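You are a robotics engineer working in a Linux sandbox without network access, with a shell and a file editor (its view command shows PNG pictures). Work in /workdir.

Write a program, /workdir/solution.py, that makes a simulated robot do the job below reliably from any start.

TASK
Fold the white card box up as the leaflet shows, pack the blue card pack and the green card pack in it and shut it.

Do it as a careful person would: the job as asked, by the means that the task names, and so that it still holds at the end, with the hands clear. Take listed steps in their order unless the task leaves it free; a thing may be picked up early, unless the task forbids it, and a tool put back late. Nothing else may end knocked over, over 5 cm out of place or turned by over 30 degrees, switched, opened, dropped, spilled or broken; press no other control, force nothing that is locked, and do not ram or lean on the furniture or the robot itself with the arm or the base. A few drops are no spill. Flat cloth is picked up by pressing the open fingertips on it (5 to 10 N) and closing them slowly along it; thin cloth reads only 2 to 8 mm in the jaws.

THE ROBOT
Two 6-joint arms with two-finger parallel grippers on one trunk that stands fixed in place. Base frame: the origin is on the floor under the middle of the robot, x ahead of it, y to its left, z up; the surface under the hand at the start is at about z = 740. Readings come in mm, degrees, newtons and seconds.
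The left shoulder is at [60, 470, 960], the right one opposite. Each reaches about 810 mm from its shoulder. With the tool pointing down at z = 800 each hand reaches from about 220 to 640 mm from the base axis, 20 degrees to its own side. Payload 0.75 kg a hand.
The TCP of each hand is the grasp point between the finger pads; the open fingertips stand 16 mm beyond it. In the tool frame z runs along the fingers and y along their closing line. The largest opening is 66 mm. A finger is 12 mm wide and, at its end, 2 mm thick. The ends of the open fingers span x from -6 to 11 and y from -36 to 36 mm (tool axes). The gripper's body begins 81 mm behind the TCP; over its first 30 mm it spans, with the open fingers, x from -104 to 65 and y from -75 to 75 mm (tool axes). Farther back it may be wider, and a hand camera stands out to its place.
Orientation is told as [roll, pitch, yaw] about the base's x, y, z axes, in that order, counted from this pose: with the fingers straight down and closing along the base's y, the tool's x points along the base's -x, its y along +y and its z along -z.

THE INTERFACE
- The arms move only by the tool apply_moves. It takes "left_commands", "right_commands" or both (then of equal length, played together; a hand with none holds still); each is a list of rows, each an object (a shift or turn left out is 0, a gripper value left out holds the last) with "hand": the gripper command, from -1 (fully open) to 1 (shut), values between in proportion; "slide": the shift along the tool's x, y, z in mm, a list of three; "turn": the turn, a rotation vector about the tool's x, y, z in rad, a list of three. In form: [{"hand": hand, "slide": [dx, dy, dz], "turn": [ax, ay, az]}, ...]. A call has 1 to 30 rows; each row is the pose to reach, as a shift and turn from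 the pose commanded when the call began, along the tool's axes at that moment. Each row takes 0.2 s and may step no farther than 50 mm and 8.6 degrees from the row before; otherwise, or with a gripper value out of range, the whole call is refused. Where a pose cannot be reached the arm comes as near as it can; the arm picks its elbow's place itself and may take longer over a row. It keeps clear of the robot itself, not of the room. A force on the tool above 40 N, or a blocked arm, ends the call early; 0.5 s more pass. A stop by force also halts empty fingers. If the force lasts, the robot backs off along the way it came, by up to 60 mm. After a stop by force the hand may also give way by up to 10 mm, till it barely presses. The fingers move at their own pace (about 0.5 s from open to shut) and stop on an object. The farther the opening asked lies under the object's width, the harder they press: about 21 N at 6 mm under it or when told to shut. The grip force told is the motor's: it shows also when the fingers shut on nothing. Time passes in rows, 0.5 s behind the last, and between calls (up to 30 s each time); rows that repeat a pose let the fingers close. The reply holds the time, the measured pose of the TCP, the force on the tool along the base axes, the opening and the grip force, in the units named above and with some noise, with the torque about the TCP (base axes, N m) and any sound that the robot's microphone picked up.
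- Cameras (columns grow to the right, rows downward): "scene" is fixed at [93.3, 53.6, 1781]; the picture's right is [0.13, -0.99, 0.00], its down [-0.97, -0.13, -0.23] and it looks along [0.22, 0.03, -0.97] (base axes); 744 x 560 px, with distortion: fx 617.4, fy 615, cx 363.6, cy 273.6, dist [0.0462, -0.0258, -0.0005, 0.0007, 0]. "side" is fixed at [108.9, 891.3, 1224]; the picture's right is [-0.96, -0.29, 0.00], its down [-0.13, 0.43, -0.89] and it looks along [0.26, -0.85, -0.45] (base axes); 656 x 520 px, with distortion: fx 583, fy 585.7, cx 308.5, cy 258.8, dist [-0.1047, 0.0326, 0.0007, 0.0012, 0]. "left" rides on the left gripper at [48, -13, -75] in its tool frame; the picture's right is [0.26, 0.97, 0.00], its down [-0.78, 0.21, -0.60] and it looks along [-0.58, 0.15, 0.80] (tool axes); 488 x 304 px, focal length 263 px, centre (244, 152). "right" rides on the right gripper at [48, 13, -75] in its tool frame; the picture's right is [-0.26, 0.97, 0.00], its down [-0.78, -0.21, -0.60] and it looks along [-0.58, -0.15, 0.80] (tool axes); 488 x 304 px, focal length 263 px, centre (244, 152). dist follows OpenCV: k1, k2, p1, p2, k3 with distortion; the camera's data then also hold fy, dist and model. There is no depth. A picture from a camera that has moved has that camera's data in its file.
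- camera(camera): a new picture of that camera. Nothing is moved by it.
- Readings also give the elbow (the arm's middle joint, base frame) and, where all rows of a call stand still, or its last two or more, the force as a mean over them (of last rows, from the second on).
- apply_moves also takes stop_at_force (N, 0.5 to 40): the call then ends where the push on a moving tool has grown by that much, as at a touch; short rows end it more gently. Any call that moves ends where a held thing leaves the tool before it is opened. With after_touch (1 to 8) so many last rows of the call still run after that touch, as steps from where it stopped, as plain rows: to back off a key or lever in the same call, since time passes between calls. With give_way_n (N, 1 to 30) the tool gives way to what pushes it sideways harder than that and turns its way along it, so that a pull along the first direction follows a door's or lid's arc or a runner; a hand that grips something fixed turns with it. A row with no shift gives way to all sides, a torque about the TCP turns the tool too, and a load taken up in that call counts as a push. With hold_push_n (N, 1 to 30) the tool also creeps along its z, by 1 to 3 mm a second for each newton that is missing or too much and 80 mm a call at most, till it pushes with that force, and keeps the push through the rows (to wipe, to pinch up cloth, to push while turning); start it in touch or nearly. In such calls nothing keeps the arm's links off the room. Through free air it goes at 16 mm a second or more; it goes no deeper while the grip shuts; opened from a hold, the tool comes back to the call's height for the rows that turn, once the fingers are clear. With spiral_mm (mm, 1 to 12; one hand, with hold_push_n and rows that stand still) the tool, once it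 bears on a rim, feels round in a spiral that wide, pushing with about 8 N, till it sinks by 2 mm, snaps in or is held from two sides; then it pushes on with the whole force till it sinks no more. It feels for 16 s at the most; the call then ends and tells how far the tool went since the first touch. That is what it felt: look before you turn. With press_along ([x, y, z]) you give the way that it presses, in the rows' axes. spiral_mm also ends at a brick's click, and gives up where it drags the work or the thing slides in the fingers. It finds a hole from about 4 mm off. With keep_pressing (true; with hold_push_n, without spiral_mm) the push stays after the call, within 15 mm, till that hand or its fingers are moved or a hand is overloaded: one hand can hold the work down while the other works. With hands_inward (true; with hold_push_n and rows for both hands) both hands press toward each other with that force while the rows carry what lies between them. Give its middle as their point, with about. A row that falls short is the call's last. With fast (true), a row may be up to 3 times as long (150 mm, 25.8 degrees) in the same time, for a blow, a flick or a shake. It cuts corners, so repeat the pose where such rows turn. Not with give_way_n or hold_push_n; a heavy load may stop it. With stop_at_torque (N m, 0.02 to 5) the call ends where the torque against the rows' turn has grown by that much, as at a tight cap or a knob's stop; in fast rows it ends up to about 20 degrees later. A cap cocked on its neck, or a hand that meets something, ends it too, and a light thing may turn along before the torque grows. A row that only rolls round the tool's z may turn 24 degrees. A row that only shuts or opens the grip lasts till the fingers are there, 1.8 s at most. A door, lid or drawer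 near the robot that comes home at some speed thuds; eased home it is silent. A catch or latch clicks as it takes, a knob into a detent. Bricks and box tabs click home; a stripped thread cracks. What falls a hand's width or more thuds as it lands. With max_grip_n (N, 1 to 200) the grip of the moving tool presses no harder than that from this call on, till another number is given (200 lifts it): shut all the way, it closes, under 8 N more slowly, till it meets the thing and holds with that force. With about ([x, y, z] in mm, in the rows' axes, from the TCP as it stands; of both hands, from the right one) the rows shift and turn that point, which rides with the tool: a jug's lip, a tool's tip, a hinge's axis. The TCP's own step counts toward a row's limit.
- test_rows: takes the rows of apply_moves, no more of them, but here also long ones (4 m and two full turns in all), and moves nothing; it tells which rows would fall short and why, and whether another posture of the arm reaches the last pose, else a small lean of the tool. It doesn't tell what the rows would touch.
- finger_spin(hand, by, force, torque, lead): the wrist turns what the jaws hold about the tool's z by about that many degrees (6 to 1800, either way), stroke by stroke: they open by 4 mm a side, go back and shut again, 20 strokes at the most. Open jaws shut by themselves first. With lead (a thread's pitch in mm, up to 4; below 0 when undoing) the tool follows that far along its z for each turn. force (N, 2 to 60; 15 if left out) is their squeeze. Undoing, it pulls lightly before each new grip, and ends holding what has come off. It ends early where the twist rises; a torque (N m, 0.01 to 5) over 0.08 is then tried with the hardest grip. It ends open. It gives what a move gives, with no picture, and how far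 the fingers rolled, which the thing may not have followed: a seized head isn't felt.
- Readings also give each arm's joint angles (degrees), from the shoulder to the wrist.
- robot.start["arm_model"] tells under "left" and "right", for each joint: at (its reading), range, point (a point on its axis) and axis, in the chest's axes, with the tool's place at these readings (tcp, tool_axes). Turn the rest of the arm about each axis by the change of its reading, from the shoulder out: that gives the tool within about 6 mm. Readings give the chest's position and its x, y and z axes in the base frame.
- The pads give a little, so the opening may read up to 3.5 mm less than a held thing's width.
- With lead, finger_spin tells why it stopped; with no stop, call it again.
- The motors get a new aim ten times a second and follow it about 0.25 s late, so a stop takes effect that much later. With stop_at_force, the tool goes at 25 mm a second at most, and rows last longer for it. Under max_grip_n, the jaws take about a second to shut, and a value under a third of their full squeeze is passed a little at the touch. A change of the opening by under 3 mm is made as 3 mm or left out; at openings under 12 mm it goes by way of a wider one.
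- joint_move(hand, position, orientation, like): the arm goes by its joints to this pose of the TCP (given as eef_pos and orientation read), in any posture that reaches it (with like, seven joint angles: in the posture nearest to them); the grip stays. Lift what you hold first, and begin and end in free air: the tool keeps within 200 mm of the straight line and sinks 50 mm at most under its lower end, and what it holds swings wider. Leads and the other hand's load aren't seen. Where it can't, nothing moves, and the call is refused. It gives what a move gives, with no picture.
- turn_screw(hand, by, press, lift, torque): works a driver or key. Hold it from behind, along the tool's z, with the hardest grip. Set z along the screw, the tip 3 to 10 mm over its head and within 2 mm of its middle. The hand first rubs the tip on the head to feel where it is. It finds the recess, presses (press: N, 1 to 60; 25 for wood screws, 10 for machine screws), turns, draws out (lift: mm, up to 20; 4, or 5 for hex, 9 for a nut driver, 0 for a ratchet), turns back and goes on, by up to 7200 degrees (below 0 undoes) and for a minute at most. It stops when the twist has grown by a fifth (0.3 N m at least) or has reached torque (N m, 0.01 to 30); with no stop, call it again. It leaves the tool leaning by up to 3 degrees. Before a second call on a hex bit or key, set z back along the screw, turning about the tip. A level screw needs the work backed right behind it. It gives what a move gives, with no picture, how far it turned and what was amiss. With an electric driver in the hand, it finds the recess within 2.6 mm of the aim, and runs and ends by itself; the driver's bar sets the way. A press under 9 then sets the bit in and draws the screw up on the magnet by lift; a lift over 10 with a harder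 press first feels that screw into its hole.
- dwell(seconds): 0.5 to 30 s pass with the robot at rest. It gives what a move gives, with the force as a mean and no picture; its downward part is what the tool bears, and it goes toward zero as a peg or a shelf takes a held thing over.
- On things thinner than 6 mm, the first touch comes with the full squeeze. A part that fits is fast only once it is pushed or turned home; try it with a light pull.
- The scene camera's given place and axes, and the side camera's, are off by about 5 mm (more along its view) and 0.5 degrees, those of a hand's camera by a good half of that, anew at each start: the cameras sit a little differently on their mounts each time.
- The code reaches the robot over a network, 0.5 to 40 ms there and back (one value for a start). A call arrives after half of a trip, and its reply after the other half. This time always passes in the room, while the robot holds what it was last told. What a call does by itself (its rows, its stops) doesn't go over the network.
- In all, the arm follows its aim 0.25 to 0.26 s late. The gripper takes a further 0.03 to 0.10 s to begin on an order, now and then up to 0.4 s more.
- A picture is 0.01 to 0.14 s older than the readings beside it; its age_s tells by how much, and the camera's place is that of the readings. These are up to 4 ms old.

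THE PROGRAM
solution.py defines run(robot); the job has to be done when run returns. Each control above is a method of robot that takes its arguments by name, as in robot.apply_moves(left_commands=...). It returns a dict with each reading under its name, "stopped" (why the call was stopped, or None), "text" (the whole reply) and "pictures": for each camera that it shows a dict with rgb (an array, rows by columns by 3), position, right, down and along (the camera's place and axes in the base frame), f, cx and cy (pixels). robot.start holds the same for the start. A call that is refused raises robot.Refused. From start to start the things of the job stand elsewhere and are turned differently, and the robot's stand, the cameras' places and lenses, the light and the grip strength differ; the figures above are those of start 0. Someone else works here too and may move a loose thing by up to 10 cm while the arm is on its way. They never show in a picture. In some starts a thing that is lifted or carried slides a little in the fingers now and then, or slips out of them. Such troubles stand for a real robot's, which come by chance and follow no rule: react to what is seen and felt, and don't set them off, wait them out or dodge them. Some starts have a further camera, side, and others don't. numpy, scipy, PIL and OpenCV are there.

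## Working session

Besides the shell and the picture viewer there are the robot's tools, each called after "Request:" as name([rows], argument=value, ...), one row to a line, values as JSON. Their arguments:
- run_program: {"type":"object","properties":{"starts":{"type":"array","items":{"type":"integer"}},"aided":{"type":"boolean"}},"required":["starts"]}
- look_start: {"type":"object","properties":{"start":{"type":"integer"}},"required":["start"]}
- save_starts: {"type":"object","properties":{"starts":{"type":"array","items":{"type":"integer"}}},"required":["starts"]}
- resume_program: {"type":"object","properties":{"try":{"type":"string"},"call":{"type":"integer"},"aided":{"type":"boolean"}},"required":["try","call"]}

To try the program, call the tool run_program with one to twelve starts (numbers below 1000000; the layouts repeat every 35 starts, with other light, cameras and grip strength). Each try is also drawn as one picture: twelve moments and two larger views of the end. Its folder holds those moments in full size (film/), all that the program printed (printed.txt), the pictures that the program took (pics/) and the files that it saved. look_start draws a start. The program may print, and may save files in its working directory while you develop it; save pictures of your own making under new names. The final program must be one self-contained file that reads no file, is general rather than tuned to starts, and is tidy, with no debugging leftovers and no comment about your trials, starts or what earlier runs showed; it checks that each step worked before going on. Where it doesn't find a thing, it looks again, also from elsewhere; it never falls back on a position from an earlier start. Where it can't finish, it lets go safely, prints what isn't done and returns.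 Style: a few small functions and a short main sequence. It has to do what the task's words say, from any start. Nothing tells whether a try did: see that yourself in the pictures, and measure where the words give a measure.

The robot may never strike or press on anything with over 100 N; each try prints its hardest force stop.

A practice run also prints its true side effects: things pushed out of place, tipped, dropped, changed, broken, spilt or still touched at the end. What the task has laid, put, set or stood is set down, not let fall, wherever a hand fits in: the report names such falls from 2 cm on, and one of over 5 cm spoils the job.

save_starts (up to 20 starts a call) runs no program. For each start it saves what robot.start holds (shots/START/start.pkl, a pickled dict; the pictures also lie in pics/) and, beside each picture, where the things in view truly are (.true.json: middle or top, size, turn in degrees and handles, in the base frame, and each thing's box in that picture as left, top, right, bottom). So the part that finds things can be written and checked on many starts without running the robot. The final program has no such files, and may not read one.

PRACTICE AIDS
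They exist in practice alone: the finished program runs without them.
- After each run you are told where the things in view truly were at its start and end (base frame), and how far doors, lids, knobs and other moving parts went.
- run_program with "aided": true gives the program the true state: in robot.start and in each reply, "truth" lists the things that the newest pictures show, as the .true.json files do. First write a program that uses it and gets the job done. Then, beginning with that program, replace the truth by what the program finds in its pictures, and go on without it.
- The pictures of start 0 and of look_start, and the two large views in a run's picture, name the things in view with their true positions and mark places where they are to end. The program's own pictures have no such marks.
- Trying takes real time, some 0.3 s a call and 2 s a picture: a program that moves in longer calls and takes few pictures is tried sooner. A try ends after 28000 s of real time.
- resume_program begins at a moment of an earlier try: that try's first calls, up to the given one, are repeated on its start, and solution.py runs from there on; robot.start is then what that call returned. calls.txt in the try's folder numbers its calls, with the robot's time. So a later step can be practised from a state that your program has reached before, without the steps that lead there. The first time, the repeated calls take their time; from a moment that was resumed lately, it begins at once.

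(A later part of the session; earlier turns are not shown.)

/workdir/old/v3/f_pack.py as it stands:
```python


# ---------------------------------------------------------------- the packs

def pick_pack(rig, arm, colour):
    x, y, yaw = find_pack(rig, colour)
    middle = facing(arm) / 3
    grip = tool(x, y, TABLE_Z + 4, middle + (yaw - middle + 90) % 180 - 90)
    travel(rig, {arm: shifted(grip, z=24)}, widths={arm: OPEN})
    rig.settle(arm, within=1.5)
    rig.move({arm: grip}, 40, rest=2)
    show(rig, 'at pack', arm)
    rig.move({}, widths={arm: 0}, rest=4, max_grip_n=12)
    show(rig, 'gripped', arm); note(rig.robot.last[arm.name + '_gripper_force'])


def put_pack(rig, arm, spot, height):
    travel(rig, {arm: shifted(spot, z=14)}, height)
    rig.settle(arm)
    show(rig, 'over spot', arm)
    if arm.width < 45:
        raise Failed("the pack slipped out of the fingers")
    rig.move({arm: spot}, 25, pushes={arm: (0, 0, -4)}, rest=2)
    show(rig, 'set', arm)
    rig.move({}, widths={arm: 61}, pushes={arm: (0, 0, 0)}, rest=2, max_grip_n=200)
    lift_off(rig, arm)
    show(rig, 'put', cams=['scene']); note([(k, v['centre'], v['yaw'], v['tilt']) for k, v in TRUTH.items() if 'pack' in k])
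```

```bash
cd /workdir && cat src/a_core.py src/c_setup.py
```

```text
"""Fold up the mailer box, put both card packs in it and shut it."""
import re
from contextlib import suppress
from functools import partial

import cv2
import numpy as np
from scipy.ndimage import map_coordinates
from scipy.optimize import least_squares
from scipy.spatial.transform import Rotation

TABLE_Z = 740.0
DOWN = np.diag([-1.0, 1.0, -1.0])  # the tool's axes at orientation zero
TIP = np.array([3.0, 0.0, 16.0])  # middle of the fingertips, from the TCP in tool axes
WRIST = np.array([-3.0, 0.0, -216.0])  # from the fingertips
REACH = 575.0  # the farthest that the wrist is asked to be from its shoulder
OPEN = 66.0
JOINT_STIFFNESS = np.array([65, 280, 230, 80, 100, 20]) * 1e3  # N mm per radian
JOINT_SAG = np.radians([0, 0.24, 0.17, 0.62, 0.44, 0]) / 100  # for each mm of the hand's lever
JOINT_DRAG = np.radians([0.1, 0.66, 0.37, 0.1, 0.14, 0.14])  # how far friction keeps a joint behind its aim


class Failed(Exception):
    """A step could not be done."""


# ---------------------------------------------------------------- poses

def pose(position=(0, 0, 0), rotation=np.eye(3)):
    result = np.eye(4)
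    result[:3, :3], result[:3, 3] = rotation, position
    return result


def rotation(axes, *degrees):
    return Rotation.from_euler(axes, degrees if len(axes) > 1 else degrees[0], degrees=True).as_matrix()


def turn_of(matrix):
    return cv2.Rodrigues(np.ascontiguousarray(matrix[:3, :3]))[0].ravel()


def turned(vector):
    return cv2.Rodrigues(np.array(vector, float))[0]


def apply(frame, points):
    return np.asarray(points, float) @ frame[:3, :3].T + frame[:3, 3]


def on_table(x, y, yaw):
    return pose((x, y, TABLE_Z), rotation("z", yaw))


def tool(x, y, z, heading, tilt=0.0, spin=0.0, finger=0.0):
    """Fingertip pose: tilted from straight down so as to point toward heading, then spun.

    At spin 0 the fingers close across the heading. finger is the working point's place on the closing line.
    """
    axes = rotation("ZYZ", heading, -tilt, spin) @ DOWN
    return pose((x, y, z), axes) @ pose((0, -finger, 0))


def between(a, b, share):
    turn = turn_of(a[:3, :3].T @ b[:3, :3])
    return pose(a[:3, 3] + share * (b[:3, 3] - a[:3, 3]), a[:3, :3] @ turned(share * turn))


# ---------------------------------------------------------------- arms

class Arm:
    """One arm's kinematics. True joint angles are the read ones plus `zero`."""

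    def __init__(self, name, start):
        model = start["arm_model"][name]
        self.name = name
        self.used = [i for i, axis in enumerate(model["axis"]) if any(axis)]
        self.at = np.radians(model["at"])[self.used]
        self.limits = np.radians(model["range"])[self.used].T
        self.points = np.add(model["point"], start["chest position"])[self.used]
        self.axes = np.array(model["axis"])[self.used]
        tool_axes = Rotation.from_matrix(np.transpose(model["tool_axes"])).as_matrix()
        self.home = pose(np.add(model["tcp"], start["chest position"]), tool_axes) @ pose(TIP)
        self.zero, self.opening = np.zeros(6), OPEN
        self.read(start)
        self.restart()

    def forward(self, joints):
        """The fingertip pose and its Jacobian."""
        frame, points, axes = np.eye(4), [], []
        for point, axis, angle in zip(self.points, self.axes, joints - self.at):
            points.append(apply(frame, point))
            axes.append(frame[:3, :3] @ axis)
            turn = turned(axis * angle)
            frame = frame @ pose(point - turn @ point, turn)
        frame = frame @ self.home
        return frame, np.hstack([np.cross(axes, frame[:3, 3] - points), axes]).T

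    def inverse(self, goal, joints):
        weight = np.array([1, 1, 1, 100, 100, 100])
        for _ in range(60):
            frame, jacobian = self.forward(joints)
            error = weight * np.r_[goal[:3, 3] - frame[:3, 3], turn_of(goal[:3, :3] @ frame[:3, :3].T)]
            if np.abs(error).max() < 0.02:
                break
            jacobian = jacobian * weight[:, None]
            step = np.linalg.solve(jacobian.T @ jacobian + (4 + error @ error) * np.eye(6), jacobian.T @ error)
            joints = np.clip(joints + step, *self.limits)
        return joints

    def read(self, reply):
        axes = rotation("xyz", *reply[self.name + "_orientation"]) @ DOWN
        self.told = pose(reply[self.name + "_eef_pos"], axes) @ pose(TIP)
        self.readings = list(reply[self.name + "_joint angles"])
        self.joints = self.inverse(self.told, np.radians(self.readings)[self.used])
        self.width = reply[self.name + "_width"]
        self.force = np.array(reply.get(self.name + "_mean force", reply[self.name + "_contact_force"]))

    @property
    def pose(self):
        return self.forward(self.joints + self.zero)[0]

    def restart(self):
        """Take the place where the arm stands as its goal and as what it was last told."""
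        self.goal, self.goal_joints = self.pose, self.joints + self.zero
        self.command = self.told
        self.drag, self.trim, self.push = np.zeros(6), np.zeros(6), np.zeros(3)

    def command_for(self, goal, push):
        """What to ask of the soft joints so that the fingertips come to goal and press with push."""
        joints = self.inverse(goal, self.goal_joints)
        self.drag = np.clip(self.drag + 3 * (joints - self.goal_joints), -JOINT_DRAG, JOINT_DRAG)
        self.goal, self.goal_joints, self.push = goal, joints, push
        jacobian = self.forward(joints)[1]
        levers = np.cross(jacobian[3:].T, 140 * goal[:3, 2])[:, 2] - jacobian[2]
        lag = jacobian[:3].T @ push / JOINT_STIFFNESS - JOINT_SAG * levers + self.drag * (1, levers[1] / 400, 1, 1, 1, 1)
        return self.forward(joints - self.zero + lag + self.trim)[0]

    def steps_along(self, plan, moments):
        """The (command, opening) for each moment, given as (leg, share), of a plan of (goal, push, opening)."""
        self.goal_joints = self.inverse(self.goal, self.joints + self.zero)
        steps, command = [], self.command
        for leg, share in moments:
            goals, *others = zip(*plan[leg:leg + 2])
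            push, opening = [a + share * (b - a) for a, b in others]
            wanted = self.command_for(between(*goals, share), push)
            command = between(command, wanted, 1 / max(1, stride(command, wanted)))
            steps.append((command, opening))
        return steps

    def row(self, command, opening):
        span = pose(TIP) @ np.linalg.inv(self.command) @ command @ pose(-TIP)
        return {"hand": float(1 - 2 * opening / OPEN), "slide": span[:3, 3].tolist(),
                "turn": Rotation.from_matrix(span[:3, :3]).as_rotvec().tolist()}

    def stretch(self, goal):
        """How far the wrist is from the shoulder at this goal."""
        return np.linalg.norm(apply(goal, WRIST) - self.points[1])


def stride(start, end):
    """The way from one pose to another, in parts of the longest row that the robot takes."""
    span = np.linalg.inv(start) @ end
    return max(np.linalg.norm(span[:3, 3]) / 47, np.linalg.norm(turn_of(span)) / 0.145)


def rows_needed(start, end, speed):
    """How many rows it takes from one (goal, push, opening) to the next."""
    way, push = np.linalg.norm((end[0] - start[0])[:3, 3]), np.linalg.norm(end[1] - start[1])
    return 1 + int(max(way / (0.2 * speed), 1.3 * stride(start[0], end[0]) + push / 5))


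class Rig:
    """Both arms and the cameras. Goals are true fingertip poses in the base frame."""

    def __init__(self, robot):
        self.robot = robot
        self.left, self.right = self.arms = Arm("left", robot.start), Arm("right", robot.start)
        self.cameras = {name: Camera(getattr(self, name, None)) for name in robot.start["pictures"]}
        self.views, self.clicks, self.adrift = [], 0, True

    def read(self, reply):
        for arm in self.arms:
            arm.read(reply)
        self.clicks += "".join(re.findall(r"heard:.*", reply["text"])).count("click")

    def wait(self, seconds):
        self.read(self.robot.dwell(seconds=seconds))

    def look(self, name):
        return View(self.robot.camera(camera=name)["pictures"][name], self.cameras[name])

    def move(self, paths, speed=150.0, widths=None, pushes=None, rest=1, **options):
        """Lead the arms in step through their goals; an opening and a push may be given for each goal."""
        widths, pushes = widths or {}, pushes or {}
        legs = max([np.size(path) // 16 for path in paths.values()], default=1)
        plans = {arm: [(arm.goal, arm.push, arm.opening),
                       *zip(np.broadcast_to(paths.get(arm, arm.goal), (legs, 4, 4)),
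                            np.broadcast_to(pushes.get(arm, arm.push), (legs, 3)),
                            np.broadcast_to(widths.get(arm, arm.opening), legs))]
                 for arm in self.arms if arm in {*paths, *widths, *pushes}}
        counts = [max(rows_needed(*plan[leg:leg + 2], speed) for plan in plans.values()) for leg in range(legs)]
        moments = [(leg, (row + 1) / count) for leg, count in enumerate(counts) for row in range(count)]
        steps = {arm: arm.steps_along(plan, moments + moments[-1:] * rest) for arm, plan in plans.items()}
        for first in range(0, len(moments) + rest, 30):
            self.send({arm: rows[first:first + 30] for arm, rows in steps.items()}, options)

    def send(self, steps, options):
        reply = self.robot.apply_moves(
            **{arm.name + "_commands": [arm.row(*step) for step in rows] for arm, rows in steps.items()}, **options)
        self.read(reply)
        self.views = []
        for arm, rows in steps.items():
            arm.command, arm.opening = rows[-1]
        short = "out of reach" in reply["text"]
        self.adrift |= short or bool(reply["stopped"])
        emptied = re.search(r"row (\d+).*left the tool", reply["stopped"] or "")
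        if emptied:  # card that folds between the fingers gives this stop too; callers check what they hold
            steps = {arm: steps.get(arm, [(arm.command, arm.opening)] * len(rows))[max(int(emptied[1]) - 2, 0):]
                     for arm in self.arms}
            for arm in self.arms:
                arm.command = arm.told
            self.send(steps, options)
        elif reply["stopped"] or short and any(stride(arm.told, arm.command) > 1 for arm in steps):
            for arm in self.arms:
                arm.restart()
            raise Failed(reply["stopped"] or "a pose is out of reach")

    def anchor(self):
        """After a stop, what the robot takes as its command is known only roughly: give it anew, in free air."""
        for arm in self.arms if self.adrift else ():
            tcp = arm.command @ pose(-TIP, DOWN)
            angles = Rotation.from_matrix(tcp[:3, :3]).as_euler("xyz", degrees=True)
            self.read(self.robot.joint_move(
                hand=arm.name, position=tcp[:3, 3].tolist(), orientation=angles.tolist(), like=arm.readings))
        self.adrift = False

    def settle(self, *arms, within=2.0):
        """In free air, take out what is left between the fingertips and their goals."""
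        for _ in range(4):
            astray = [arm for arm in arms if np.linalg.norm((arm.goal - arm.pose)[:3, 3]) > within]
            if not astray:
                return
            for arm in astray:
                error = arm.goal_joints - arm.joints - arm.zero
                slack = np.clip(arm.drag + 4 * error, -JOINT_DRAG, JOINT_DRAG) - arm.drag
                arm.drag, arm.trim = arm.drag + slack, np.clip(arm.trim + 0.8 * (error - slack / 4), -0.03, 0.03)
            self.move({arm: arm.goal for arm in astray})


# ---------------------------------------------------------------- moving about

def shifted(goal, x=0.0, y=0.0, z=0.0):
    return pose((x, y, z)) @ goal


def lowered(goal, z, opening=OPEN):
    """The goal at that height at which the fingertips' lowest corner is z above the table."""
    return shifted(goal, z=TABLE_Z + z + 4.9 * abs(goal[2, 0]) + opening / 2 * abs(goal[2, 1]) - goal[2, 3])


def raised(goal, height):
    return shifted(goal, z=max(0, TABLE_Z + height - goal[2, 3]))


def facing(arm):
    """The heading from this arm's side toward the other."""
    return -90 if arm.name == "left" else 90


def lift_off(rig, *arms, height=85):
    rig.move({arm: [arm.goal, raised(arm.goal, height)] for arm in arms}, 120, pushes={arm: (0, 0, 0) for arm in arms})


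def travel(rig, goals, height=85, widths=None):
    """Go to the goals over the top of the box."""
    for arm in goals:
        arm.trim = np.zeros(6)
    rig.move({arm: [raised(arm.goal, height), raised(goal, height), goal] for arm, goal in goals.items()}, widths=widths)


def park(rig, *arms):
    goals = {rig.left: tool(380, 520, 930, -60), rig.right: tool(380, -470, 930, 60)}
    arms = arms or rig.arms
    for arm in arms:
        arm.trim = np.zeros(6)
    rig.move({arm: [arm.goal, raised(arm.goal, 90), goals[arm]] for arm in arms}, 180, pushes={arm: (0, 0, 0) for arm in arms})


# ---------------------------------------------------------------- looking

def overview(rig):
    """What the fixed cameras see with the hands out of the way."""
    if not rig.views:
        park(rig)
        rig.anchor()
        rig.views = [rig.look(name) for name in ("scene", "side") if name in rig.cameras]
    return rig.views


def hand_views(rig, postures, middle=0.0):
    """What each hand's camera sees from these postures, mirrored for the two hands about y = middle."""
    views = []
    for arm, side in ((rig.left, -1), (rig.right, 1)):
        for x, y, z, heading, tilt, spin in postures:
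            goal = tool(x, middle - side * y, TABLE_Z + z, side * heading, tilt, side * spin)
            rig.move({arm: goal}, 200, widths={arm: OPEN}, rest=3)
            views.append(rig.look(arm.name))
        park(rig, arm)
    return views


def search(rig, thing, find):
    """Find a thing with the fixed cameras or, failing that, with the hands' cameras from all along the table."""
    found = find(overview(rig))
    if found is None:
        close = hand_views(rig, [(330, 430, 220, 10, -10, 0), (330, 140, 260, 30, -10, 0)])
        found = find(overview(rig) + close)
    if found is None:
        raise Failed(f"{thing} is not to be seen")
    return found


def observe(rig, box, expected=None):
    box.state = search(rig, "the box", lambda views: fit_box(views, box.state, expected or {}))
    compare(rig, box)


def find_box(rig):
    """Find the flat blank, look at it from many postures, and fit the arms and cameras to what is seen."""
    postures = [(340, 150, 110, 60, 20, 20), (360, 100, 90, 80, 5, -60), (340, 130, 130, 85, -15, 0),
                (350, 110, 80, 70, 25, 80), (330, 190, 70, 90, 35, 0), (340, 60, 120, 60, 10, 130)]
    for _ in range(3):
        place = search(rig, "the flat box", find_blank)
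        views = hand_views(rig, postures, place[1] / 2) + overview(rig)
        if np.abs(search(rig, "the flat box", find_blank) - place).max() > 3:
            continue
        place, agreement = fit_rig(rig, views, place)
        note("calibrated", place, agreement, np.degrees(rig.left.zero), np.degrees(rig.right.zero))
        if agreement > 0.5:
            box = Box(place)
            for camera in rig.cameras.values():
                camera.white = np.median([view.white for view in views if view.camera is camera], axis=0)
            for view in overview(rig):
                view.camera.backdrop = backdrop(view, box)
            return box
    raise Failed("the cameras do not agree on where the flat box lies")
```

```bash
cd /workdir && cat src/d_fold.py src/f_pack.py
```

```text
# ---------------------------------------------------------------- folding

HOME = (358, -10, 0)
SIDES = {1: "far", -1: "near"}


def aim(arm, frame, x, y, tilt):
    """A fingertip pose on the card, tilted toward the arm's side by at least this much and enough to reach."""
    while arm.stretch(frame @ tool(x, y, 0, facing(arm), tilt)) > REACH and tilt < 42:
        tilt += 2
    return lowered(frame @ tool(x, y, 0, facing(arm), tilt), CARD)


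def press_down(rig, goals, force, opening=OPEN):
    """Set the fingertips on the card and bear down on it."""
    travel(rig, {arm: shifted(goal, z=12) for arm, goal in goals.items()}, widths={arm: opening for arm in goals})
    rig.move({arm: [goal, goal] for arm, goal in goals.items()}, 30,
             pushes={arm: [(0, 0, -2), (0, 0, -force)] for arm in goals})


def hold(rig, box, arm, x, y, tilt=30, opening=OPEN):
    press_down(rig, {arm: aim(arm, box.frame, x, y, tilt)}, 18, opening)


def drag(rig, paths, force, friction, opening=OPEN):
    """Bear down at the start of each path and draw what lies under the fingertips along it."""
    press_down(rig, {arm: path[0] for arm, path in paths.items()}, force, opening)
    ways = {arm: (path[-1] - path[0])[:2, 3] for arm, path in paths.items()}
    rig.move(paths, 50, rest=2,
             pushes={arm: force * np.r_[friction * way / (np.linalg.norm(way) + 2), -1] for arm, way in ways.items()})


def bring_box(rig, box, place, shift):
    """Shift the box until it is seen to stand at this place."""
    for _ in range(5):
        if (np.abs(box.place - place) < (7, 18, 4)).all():
            return
        shift(rig, box, place)
        observe(rig, box)
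    raise Failed("the box does not come to its place")


def slide(rig, box, place):
    """Slide the box over the table, with both hands bearing on it well clear of the robot's body."""
    def awkwardness(spot):
        return max(75, *(abs(apply(frame, (*spot, 0))[0] - 380) for frame in (box.frame, on_table(*place))))

    def hand(arm, y):
        on_ears = [(x, 110 * np.sign(y)) for x in (50, -50, 80, -80) if box.state["far side"] < 10]
        spot = apply(box.frame, (*min([(0, y), (25, y), (-25, y)] + on_ears, key=awkwardness), 0))
        return aim(arm, on_table(*spot[:2], 15 * np.sign(y)), 0, 0, 8)

    hands = {rig.left: hand(rig.left, 105), rig.right: hand(rig.right, -150)}
    moves = [on_table(*stop) @ np.linalg.inv(box.frame) for stop in np.linspace(box.place, place, 6)]
    drag(rig, {arm: [move @ start for move in moves] for arm, start in hands.items()}, 14, 0.46)


class Crease:
    """A crease that lies on the table, with the hand that works on the panel beyond it."""

    def __init__(self, box, arm, x, y, outward, width, heading, tilt):
        self.arm, self.width = arm, width
        self.frame = box.frame @ pose((x, y, CARD / 2), rotation("z", outward))
        self.posture = pose(rotation=rotation("y", 7)) @ tool(0, 0, 0, heading - outward, tilt)

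    def hand(self, radius, angle):
        """The pose that puts the lowest corner of the outer fingertip on this place round the crease."""
        goal = self.frame @ pose(rotation("y", -angle) @ (radius, 0, 0)) @ self.posture
        return shifted(goal @ pose((0, -np.sign(self.posture[0, 1]) * OPEN / 2, 0)), z=4.9 * abs(goal[2, 0]))

    def force(self, angle, inward, onward):
        """A push toward the crease and onward round it."""
        return self.frame[:3, :3] @ rotation("y", -angle) @ (-inward, 0, onward)


def pry_up(rig, crease, holder, thrust=14, top=52):
    """Raise a flat panel: thrust a fingertip against its edge, and carry the edge up by friction."""
    arm, weight = crease.arm, holder.push
    beside, against = [lowered(crease.hand(crease.width + gap, 0), -1) for gap in (6.5, 0)]
    travel(rig, {arm: shifted(beside, z=14)}, widths={arm: OPEN})
    rig.settle(arm, within=3)
    rig.move({arm: [beside, against]}, 25, pushes={arm: [(0, 0, -2), crease.force(0, 5, -3.3)]})
    show(rig, 'beside', arm, holder, frame=crease.frame)
    for angles in ([0], [7, 14, 21], np.linspace(30, top, 3)):
        forces = np.array([crease.force(a, thrust * (1 - a / 250), np.interp(a, (0, 7, 21, 60), (-3, 1.5, 4, 3))) for a in angles])
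        rig.move({arm: [shifted(crease.hand(crease.width, a), z=-1.5) for a in angles]}, 15, rest=2,
                 pushes={arm: forces, holder: weight - forces * (0.8, 0.8, 0)})
        show(rig, 'pry %d' % angles[-1], arm, frame=crease.frame)
    rig.wait(4)
    rig.move({arm: [arm.goal, shifted(arm.goal, z=25)]}, 60, pushes={arm: (0, 0, 0), holder: weight})
    show(rig, 'pried')


def fold_over(rig, crease, holder, top):
    """Push a raised panel over to this angle, and keep it there while the crease sets."""
    arm, weight, radius = crease.arm, holder.push, crease.width - 14
    travel(rig, {arm: crease.hand(crease.width + 4, 7)}, widths={arm: OPEN})
    for angles in ([35, 55, 75], np.linspace(95, top, 4)):
        forces = np.array([crease.force(a, 0, a / 27) for a in angles])
        rig.move({arm: [crease.hand(radius - 8 * (a < 90), a) for a in angles]}, 30, rest=2,
                 pushes={arm: forces, holder: weight - forces * (0.8, 0.8, 0)})
    rig.wait(10)
    show(rig, 'held', arm, frame=crease.frame)
    rig.move({arm: [crease.hand(radius, a) for a in np.linspace(top, 70, 4)]}, 50, pushes={arm: (0, 0, 0), holder: weight})
    lift_off(rig, arm)


def raise_side(rig, box, side):
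    left, right = rig.arms

    def crease(y):
        return Crease(box, right, 86.4 * side, y, 90 - 90 * side, 58, 90, 28)

    bring_box(rig, box, (318, -10, 0) if side > 0 else (352, -10, 25), slide)
    hold(rig, box, left, -30 * side, -30, opening=40)
    pry_up(rig, crease(-60), left)
    lift_off(rig, left)
    hold(rig, box, left, -30 * side, 55, opening=40)
    fold_over(rig, crease(-45), left, 141)


def fold_ear(rig, box, side, end, start=0):
    """Sweep an ear round with a fingertip low down, where it does not bend the side wall."""
    arm = rig.left if end > 0 else rig.right
    flip = np.array([side, end, 1])

    def hand(angle, opening):
        spot = flip * ((86.4, 70.6, 13) + rotation("z", angle) @ (2 + 4 * np.sin(np.radians(angle)), 46, 0))
        lean = rotation("y", -side * np.interp(angle, (85, 145), (0, 24)))
        return box.frame @ pose(spot, lean) @ tool(0, 0, 0, facing(arm), 26, finger=side * end * opening / 2)

    def sweep(*angles, effort=1 / 28):
        openings = np.interp(angles, (0, 30, 85, 110), (50, 30, 30, 0))
        pushes = [box.frame[:3, :3] @ (flip * (rotation("z", angle) @ (-effort * angle, 0, 0))) for angle in angles]
        rig.move({arm: list(map(hand, angles, openings))}, 45, widths={arm: openings}, pushes={arm: pushes})

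    travel(rig, {arm: hand(start - 35, 50)}, widths={arm: 50})
    sweep(*[angle for angle in (0, 30, 60, 85) if angle >= start])
    sweep(110, 135, 163 if side > 0 else 155)
    show(rig, 'ear', arm, frame=box.frame)
    sweep(130, 110, effort=1 / 70)
    rig.wait(7)
    rig.move({arm: hand(70, 0)}, pushes={arm: (0, 0, 0)})
    lift_off(rig, arm)


def fold_ears(rig, box, end):
    bring_box(rig, box, HOME, slide)
    if end > 0:
        hold(rig, box, rig.right, 0, -55, 38)
    else:
        hold(rig, box, rig.left, 0, 57, 38, 0)
    for side, name in SIDES.items():
        if box.state[f"{name} {'back' if end > 0 else 'front'} ear"] < 75:
            fold_ear(rig, box, side, end)


def hold_rim(rig, box):
    press_down(rig, {rig.right: box.frame @ tool(0, -56, 61, 90, 55)}, 22)


def square_ears(rig, box):
    """Fold the back ears in again, so that they leave room for the back wall."""
    hold_rim(rig, box)
    for side in (1, -1):
        fold_ear(rig, box, side, 1, 60)


def take_side(rig, box, arm, side=1):
    """Pinch a side wall, which sets it upright. Gives the hand's pose in the box's frame."""
    grip = tool(86.4 * side, -facing(arm) / 9, 32, facing(arm), 25)
    travel(rig, {arm: box.frame @ grip}, widths={arm: 60})
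    rig.move({}, widths={arm: 0}, rest=3)
    show(rig, 'side taken', arm, frame=box.frame)
    return grip


def let_go(rig, arm):
    rig.move({arm: [arm.goal] * 2}, widths={arm: [arm.opening, 56]}, pushes={arm: (0, 0, 0)}, rest=3, max_grip_n=200)


def get_under(rig, box, arm, x, edge):
    """Lift the box by its far side and set it down with this edge on the arm's fingers. The other hand holds on."""
    holder = rig.left if arm is rig.right else rig.right
    grip = take_side(rig, box, holder)
    before, under = [box.frame @ tool(x, edge + np.sign(edge) * gap, 9, facing(arm), 52) for gap in (20, -14)]
    travel(rig, {arm: before}, widths={arm: 24})
    rig.move({holder: box.frame @ pose((-110, 0, 0), rotation("y", -14)) @ shifted(grip, x=110)}, 40, rest=2)
    show(rig, 'lifted', holder, frame=box.frame)
    rig.move({arm: under}, 50)
    rig.move({holder: [box.frame @ grip] * 2}, 40, pushes={holder: [(0, 0, 0), (0, 0, -16)]}, rest=2)
    show(rig, 'under', arm, holder, frame=box.frame)


def raise_front(rig, box):
    """Push the front wall upright by its far end, and on, so that the crease along its top gives before the next one."""
    left, right = rig.arms

    def hand(front, rim):
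        spot = rotation("x", -front) @ ((0, -58, 0) + rotation("x", -rim) @ (0, -42, -4))
        return box.frame @ tool(*spot + (55, -74.1, CARD / 2), 90, 58)

    if box.state["front"] < 10:
        bring_box(rig, box, HOME, slide)
    take_side(rig, box, left, -1)
    let_go(rig, left)
    get_under(rig, box, right, 55, -196)
    for way, push in (([(15, 0), (35, 0)], 1), ([(55, 5), (75, 10)], 3), ([(88, 15)], 5), ([(90, 35)], 5), ([(90, 55)], 4)):
        rig.move({right: [hand(*stop) for stop in way]}, 40, pushes={right: (0, push, 0), left: (0, -push, -16)}, rest=2)
        show(rig, 'front', right, frame=box.frame)
    rig.wait(6)
    rig.move({right: [hand(90, 0), hand(50, 0)]}, pushes={right: (0, 0, 0), left: (0, 0, 0)})
    let_go(rig, left)


def hold_sides_up(rig, box):
    """Lay the left fingers across the back ears and draw them together: the sides stand upright and the box is held."""
    left = rig.left
    over, resting, drawn = [box.frame @ tool(0, 27, z, -90, 62) for z in (66, 50, 44)]
    travel(rig, {left: over}, widths={left: OPEN})
    rig.settle(left)
    rig.move({left: resting}, 20, pushes={left: (0, 0, -7)}, rest=2)
    show(rig, 'resting', left, frame=box.frame)
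    rig.move({left: drawn}, 4, widths={left: 46}, rest=2)
    show(rig, 'drawn', left, frame=box.frame)
    rig.move({left: shifted(drawn, z=4)}, widths={left: 52}, rest=2)
    rig.move({}, pushes={left: (0, 0, -14)}, rest=2)
    show(rig, 'pressed', left, frame=box.frame)


def on_inner_wall(box, front, bend, radius, lean, opening):
    """The pose with the leading fingertip on the inner wall, for these angles of the front wall and the roll."""
    spot = rotation("x", -bend / 2) @ (0, -6.8, 0) + rotation("x", -bend) @ (0, -radius, 0)
    spot = rotation("x", -front) @ (spot - (0, 58, 0)) + (50, -74.1, CARD / 2)
    return box.frame @ pose(spot, rotation("x", lean)) @ tool(0, 0, 0, 0, finger=opening / 2)


def roll_front(rig, box):
    left, right = rig.arms

    def astride(opening):
        return box.frame @ pose((50, -75.5 + opening / 2, 11), rotation("x", -5)) @ tool(0, 0, 0, 0)

    hold_sides_up(rig, box)
    travel(rig, {right: on_inner_wall(box, 30, 20, 48, 35, 62)}, 140, {right: 62})
    for way in ([(50, 30, 48, 32, 62), (70, 40, 48, 26, 62), (84, 55, 48, 18, 62), (85, 75, 48, 14, 62), (85, 90, 48, 10, 62)],
                [(86, 110, 47, 6, 62), (87, 130, 46, 2, 56), (88, 150, 45, -2, 42)]):
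        rig.move({right: [on_inner_wall(box, *stop) for stop in way]}, 30, widths={right: [stop[-1] for stop in way]}, rest=2)
        show(rig, 'roll', right, left, frame=box.frame)
    for push in (4, 8, 12):
        if right.pose[2, 3] > TABLE_Z + 14:
            rig.move({right: astride(29)}, 15, widths={right: 29}, pushes={right: (0, 0, -push)}, rest=3)
            show(rig, 'down', right, frame=box.frame)
    rig.wait(8)
    rig.move({right: astride(9.5)}, 6, widths={right: 0}, pushes={right: (0, 0, 0)}, rest=3)
    show(rig, 'pinch', right, frame=box.frame)
    press_tabs(rig, box)


def press_tabs(rig, box):
    """While the right hand keeps the double wall shut, press on its top until the tabs click into their slots."""
    left, right = rig.arms
    rig.move({}, pushes={right: (0, 0, -6)}, max_grip_n=10)
    rig.move({left: [left.goal, shifted(left.goal, z=55)]}, pushes={left: (0, 0, 0)})
    over, on = [box.frame @ tool(-56, -80, z, -74, 56, 45) for z in (82, 65)]
    travel(rig, {left: over}, 100, {left: 0})
    for force in (12, 20, 26):
        if rig.clicks < 2:
            rig.move({left: on}, 25, pushes={left: (0, 0, -force)}, rest=12)
            show(rig, 'press %d' % force, left, right, frame=box.frame)
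    park(rig, left)
    let_go(rig, right)
    hold_rim(rig, box)
    rig.wait(6)
    show(rig, 'seated', right, frame=box.frame)


# ---------------------------------------------------------------- the packs

SLOTS = {"blue": (31, 8), "green": (-31, 8)}  # where the packs go, in the box's frame
BUSY = [(150, 520, -275, 335), (345, 420, -355, 460), (-100, 235, -900, 900)]  # the box, low hands, the robot


def locate_pack(rig, colour):
    """The pack's place, and the arm that is nearer to it."""
    place = search(rig, f"the {colour} pack", lambda views: find_pack(views, colour))
    compare_pack(rig, colour, place)
    return place, rig.left if place[1] > 0 else rig.right


def lies_well(arm, x, y, margin):
    """Whether a pack here is out of the way of the folding and within easy reach."""
    return arm.stretch(tool(x, y, TABLE_Z, 0)) + margin < 600 and not any(
        x0 - margin < x < x1 + margin and y0 - margin < y < y1 + margin for x0, x1, y0, y1 in BUSY)


def free_spot(rig, arm, place):
    """The bare piece of table nearest to the pack where it would lie well, if there is one."""
    view, xs, ys = overview(rig)[0], np.arange(200, 640, 5.0), np.arange(-640, 700, 5.0)
    distance = np.hypot(xs[:, None] - place[0], ys - place[1])
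    bare = np.float32((view.from_above(view.card_or_table(), xs, ys, TABLE_Z) < 0) | (distance < 65))
    spots = [(distance[i, j], xs[i], ys[j]) for i, j in np.argwhere(cv2.blur(bare, (21, 21), borderType=0) > 0.97)
             if distance[i, j] < 350 and lies_well(arm, xs[i], ys[j], 65)]
    return min(spots)[1:] if spots else None


def slide_pack_aside(rig, box, colour):
    """If the pack lies badly, draw it over the table with the fingertips to where it lies well."""
    for _ in range(3):
        place, arm = locate_pack(rig, colour)
        if box.height_under(place) or lies_well(arm, *place[:2], 50) or not (spot := free_spot(rig, arm, place)):
            return
        note('aside', colour, place, spot)
        start = shifted(aim(arm, on_table(0, 0, 0), max(place[0], 228), place[1], 0), z=PACK[2] - 4.5)
        drag(rig, {arm: [start, shifted(start, *(spot - place[:2]))]}, 8, 0.25, 20)
        observe(rig, box)


def take_pack(rig, box, colour):
    """Look at the pack from close by, then grip it by its long sides. Gives the arm that holds it."""
    place, arm = locate_pack(rig, colour)
    base = box.height_under(place)

    def hand(back, height):
        least = facing(arm) / 3 - 90
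        return tool(*place[:2], TABLE_Z + height, least + (place[2] - least) % 180) @ pose((back, 0, 0))

    travel(rig, {arm: hand(20, 75 + base)}, 120, {arm: OPEN})
    rig.move({arm: arm.goal}, rest=2)
    closer = find_pack([rig.look(arm.name)], colour, base + PACK[2])
    compare_pack(rig, colour, closer, 'close')
    if closer is None or np.linalg.norm((closer - place)[:2]) > 20:
        raise Failed(f"the {colour} pack is no longer where it was")
    place = closer
    rig.move({arm: [hand(0, 70 + base), hand(0, 28 + base)]})
    rig.settle(arm, within=1.5)
    rig.move({arm: hand(0, 4 + base)}, 40, rest=2)
    if (arm.pose - arm.goal)[2, 3] > 7:
        raise Failed("a finger has come down on something")
    rig.move({}, widths={arm: 0}, rest=4, max_grip_n=12)
    show(rig, 'gripped', arm)
    check_grip(arm)
    return arm


def check_grip(arm):
    if not PACK[1] - 4 < arm.width < PACK[1] + 2:
        raise Failed("the pack is not in the fingers")


def stow_pack(rig, box, colour):
    bring_box(rig, box, HOME, carry)
    slide_pack_aside(rig, box, colour)
    arm = take_pack(rig, box, colour)
    slot = box.frame @ tool(*SLOTS[colour], CARD + 4, facing(arm))
    travel(rig, {arm: shifted(slot, z=70)}, 120 if arm.goal[1, 3] > slot[1, 3] else 85)
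    check_grip(arm)
    rig.move({arm: shifted(slot, z=14)}, 60)
    rig.move({arm: slot}, 25, pushes={arm: (0, 0, -3)}, rest=2)
    show(rig, 'set', arm)
    check_grip(arm)
    rig.move({}, widths={arm: 61}, pushes={arm: (0, 0, 0)}, rest=2, max_grip_n=200)
    lift_off(rig, arm, height=120)
    observe(rig, box)
    x, y = box.local(locate_pack(rig, colour)[0])
    if abs(x) > 68 or abs(y) > 55:
        raise Failed(f"the {colour} pack does not lie in the box")
```

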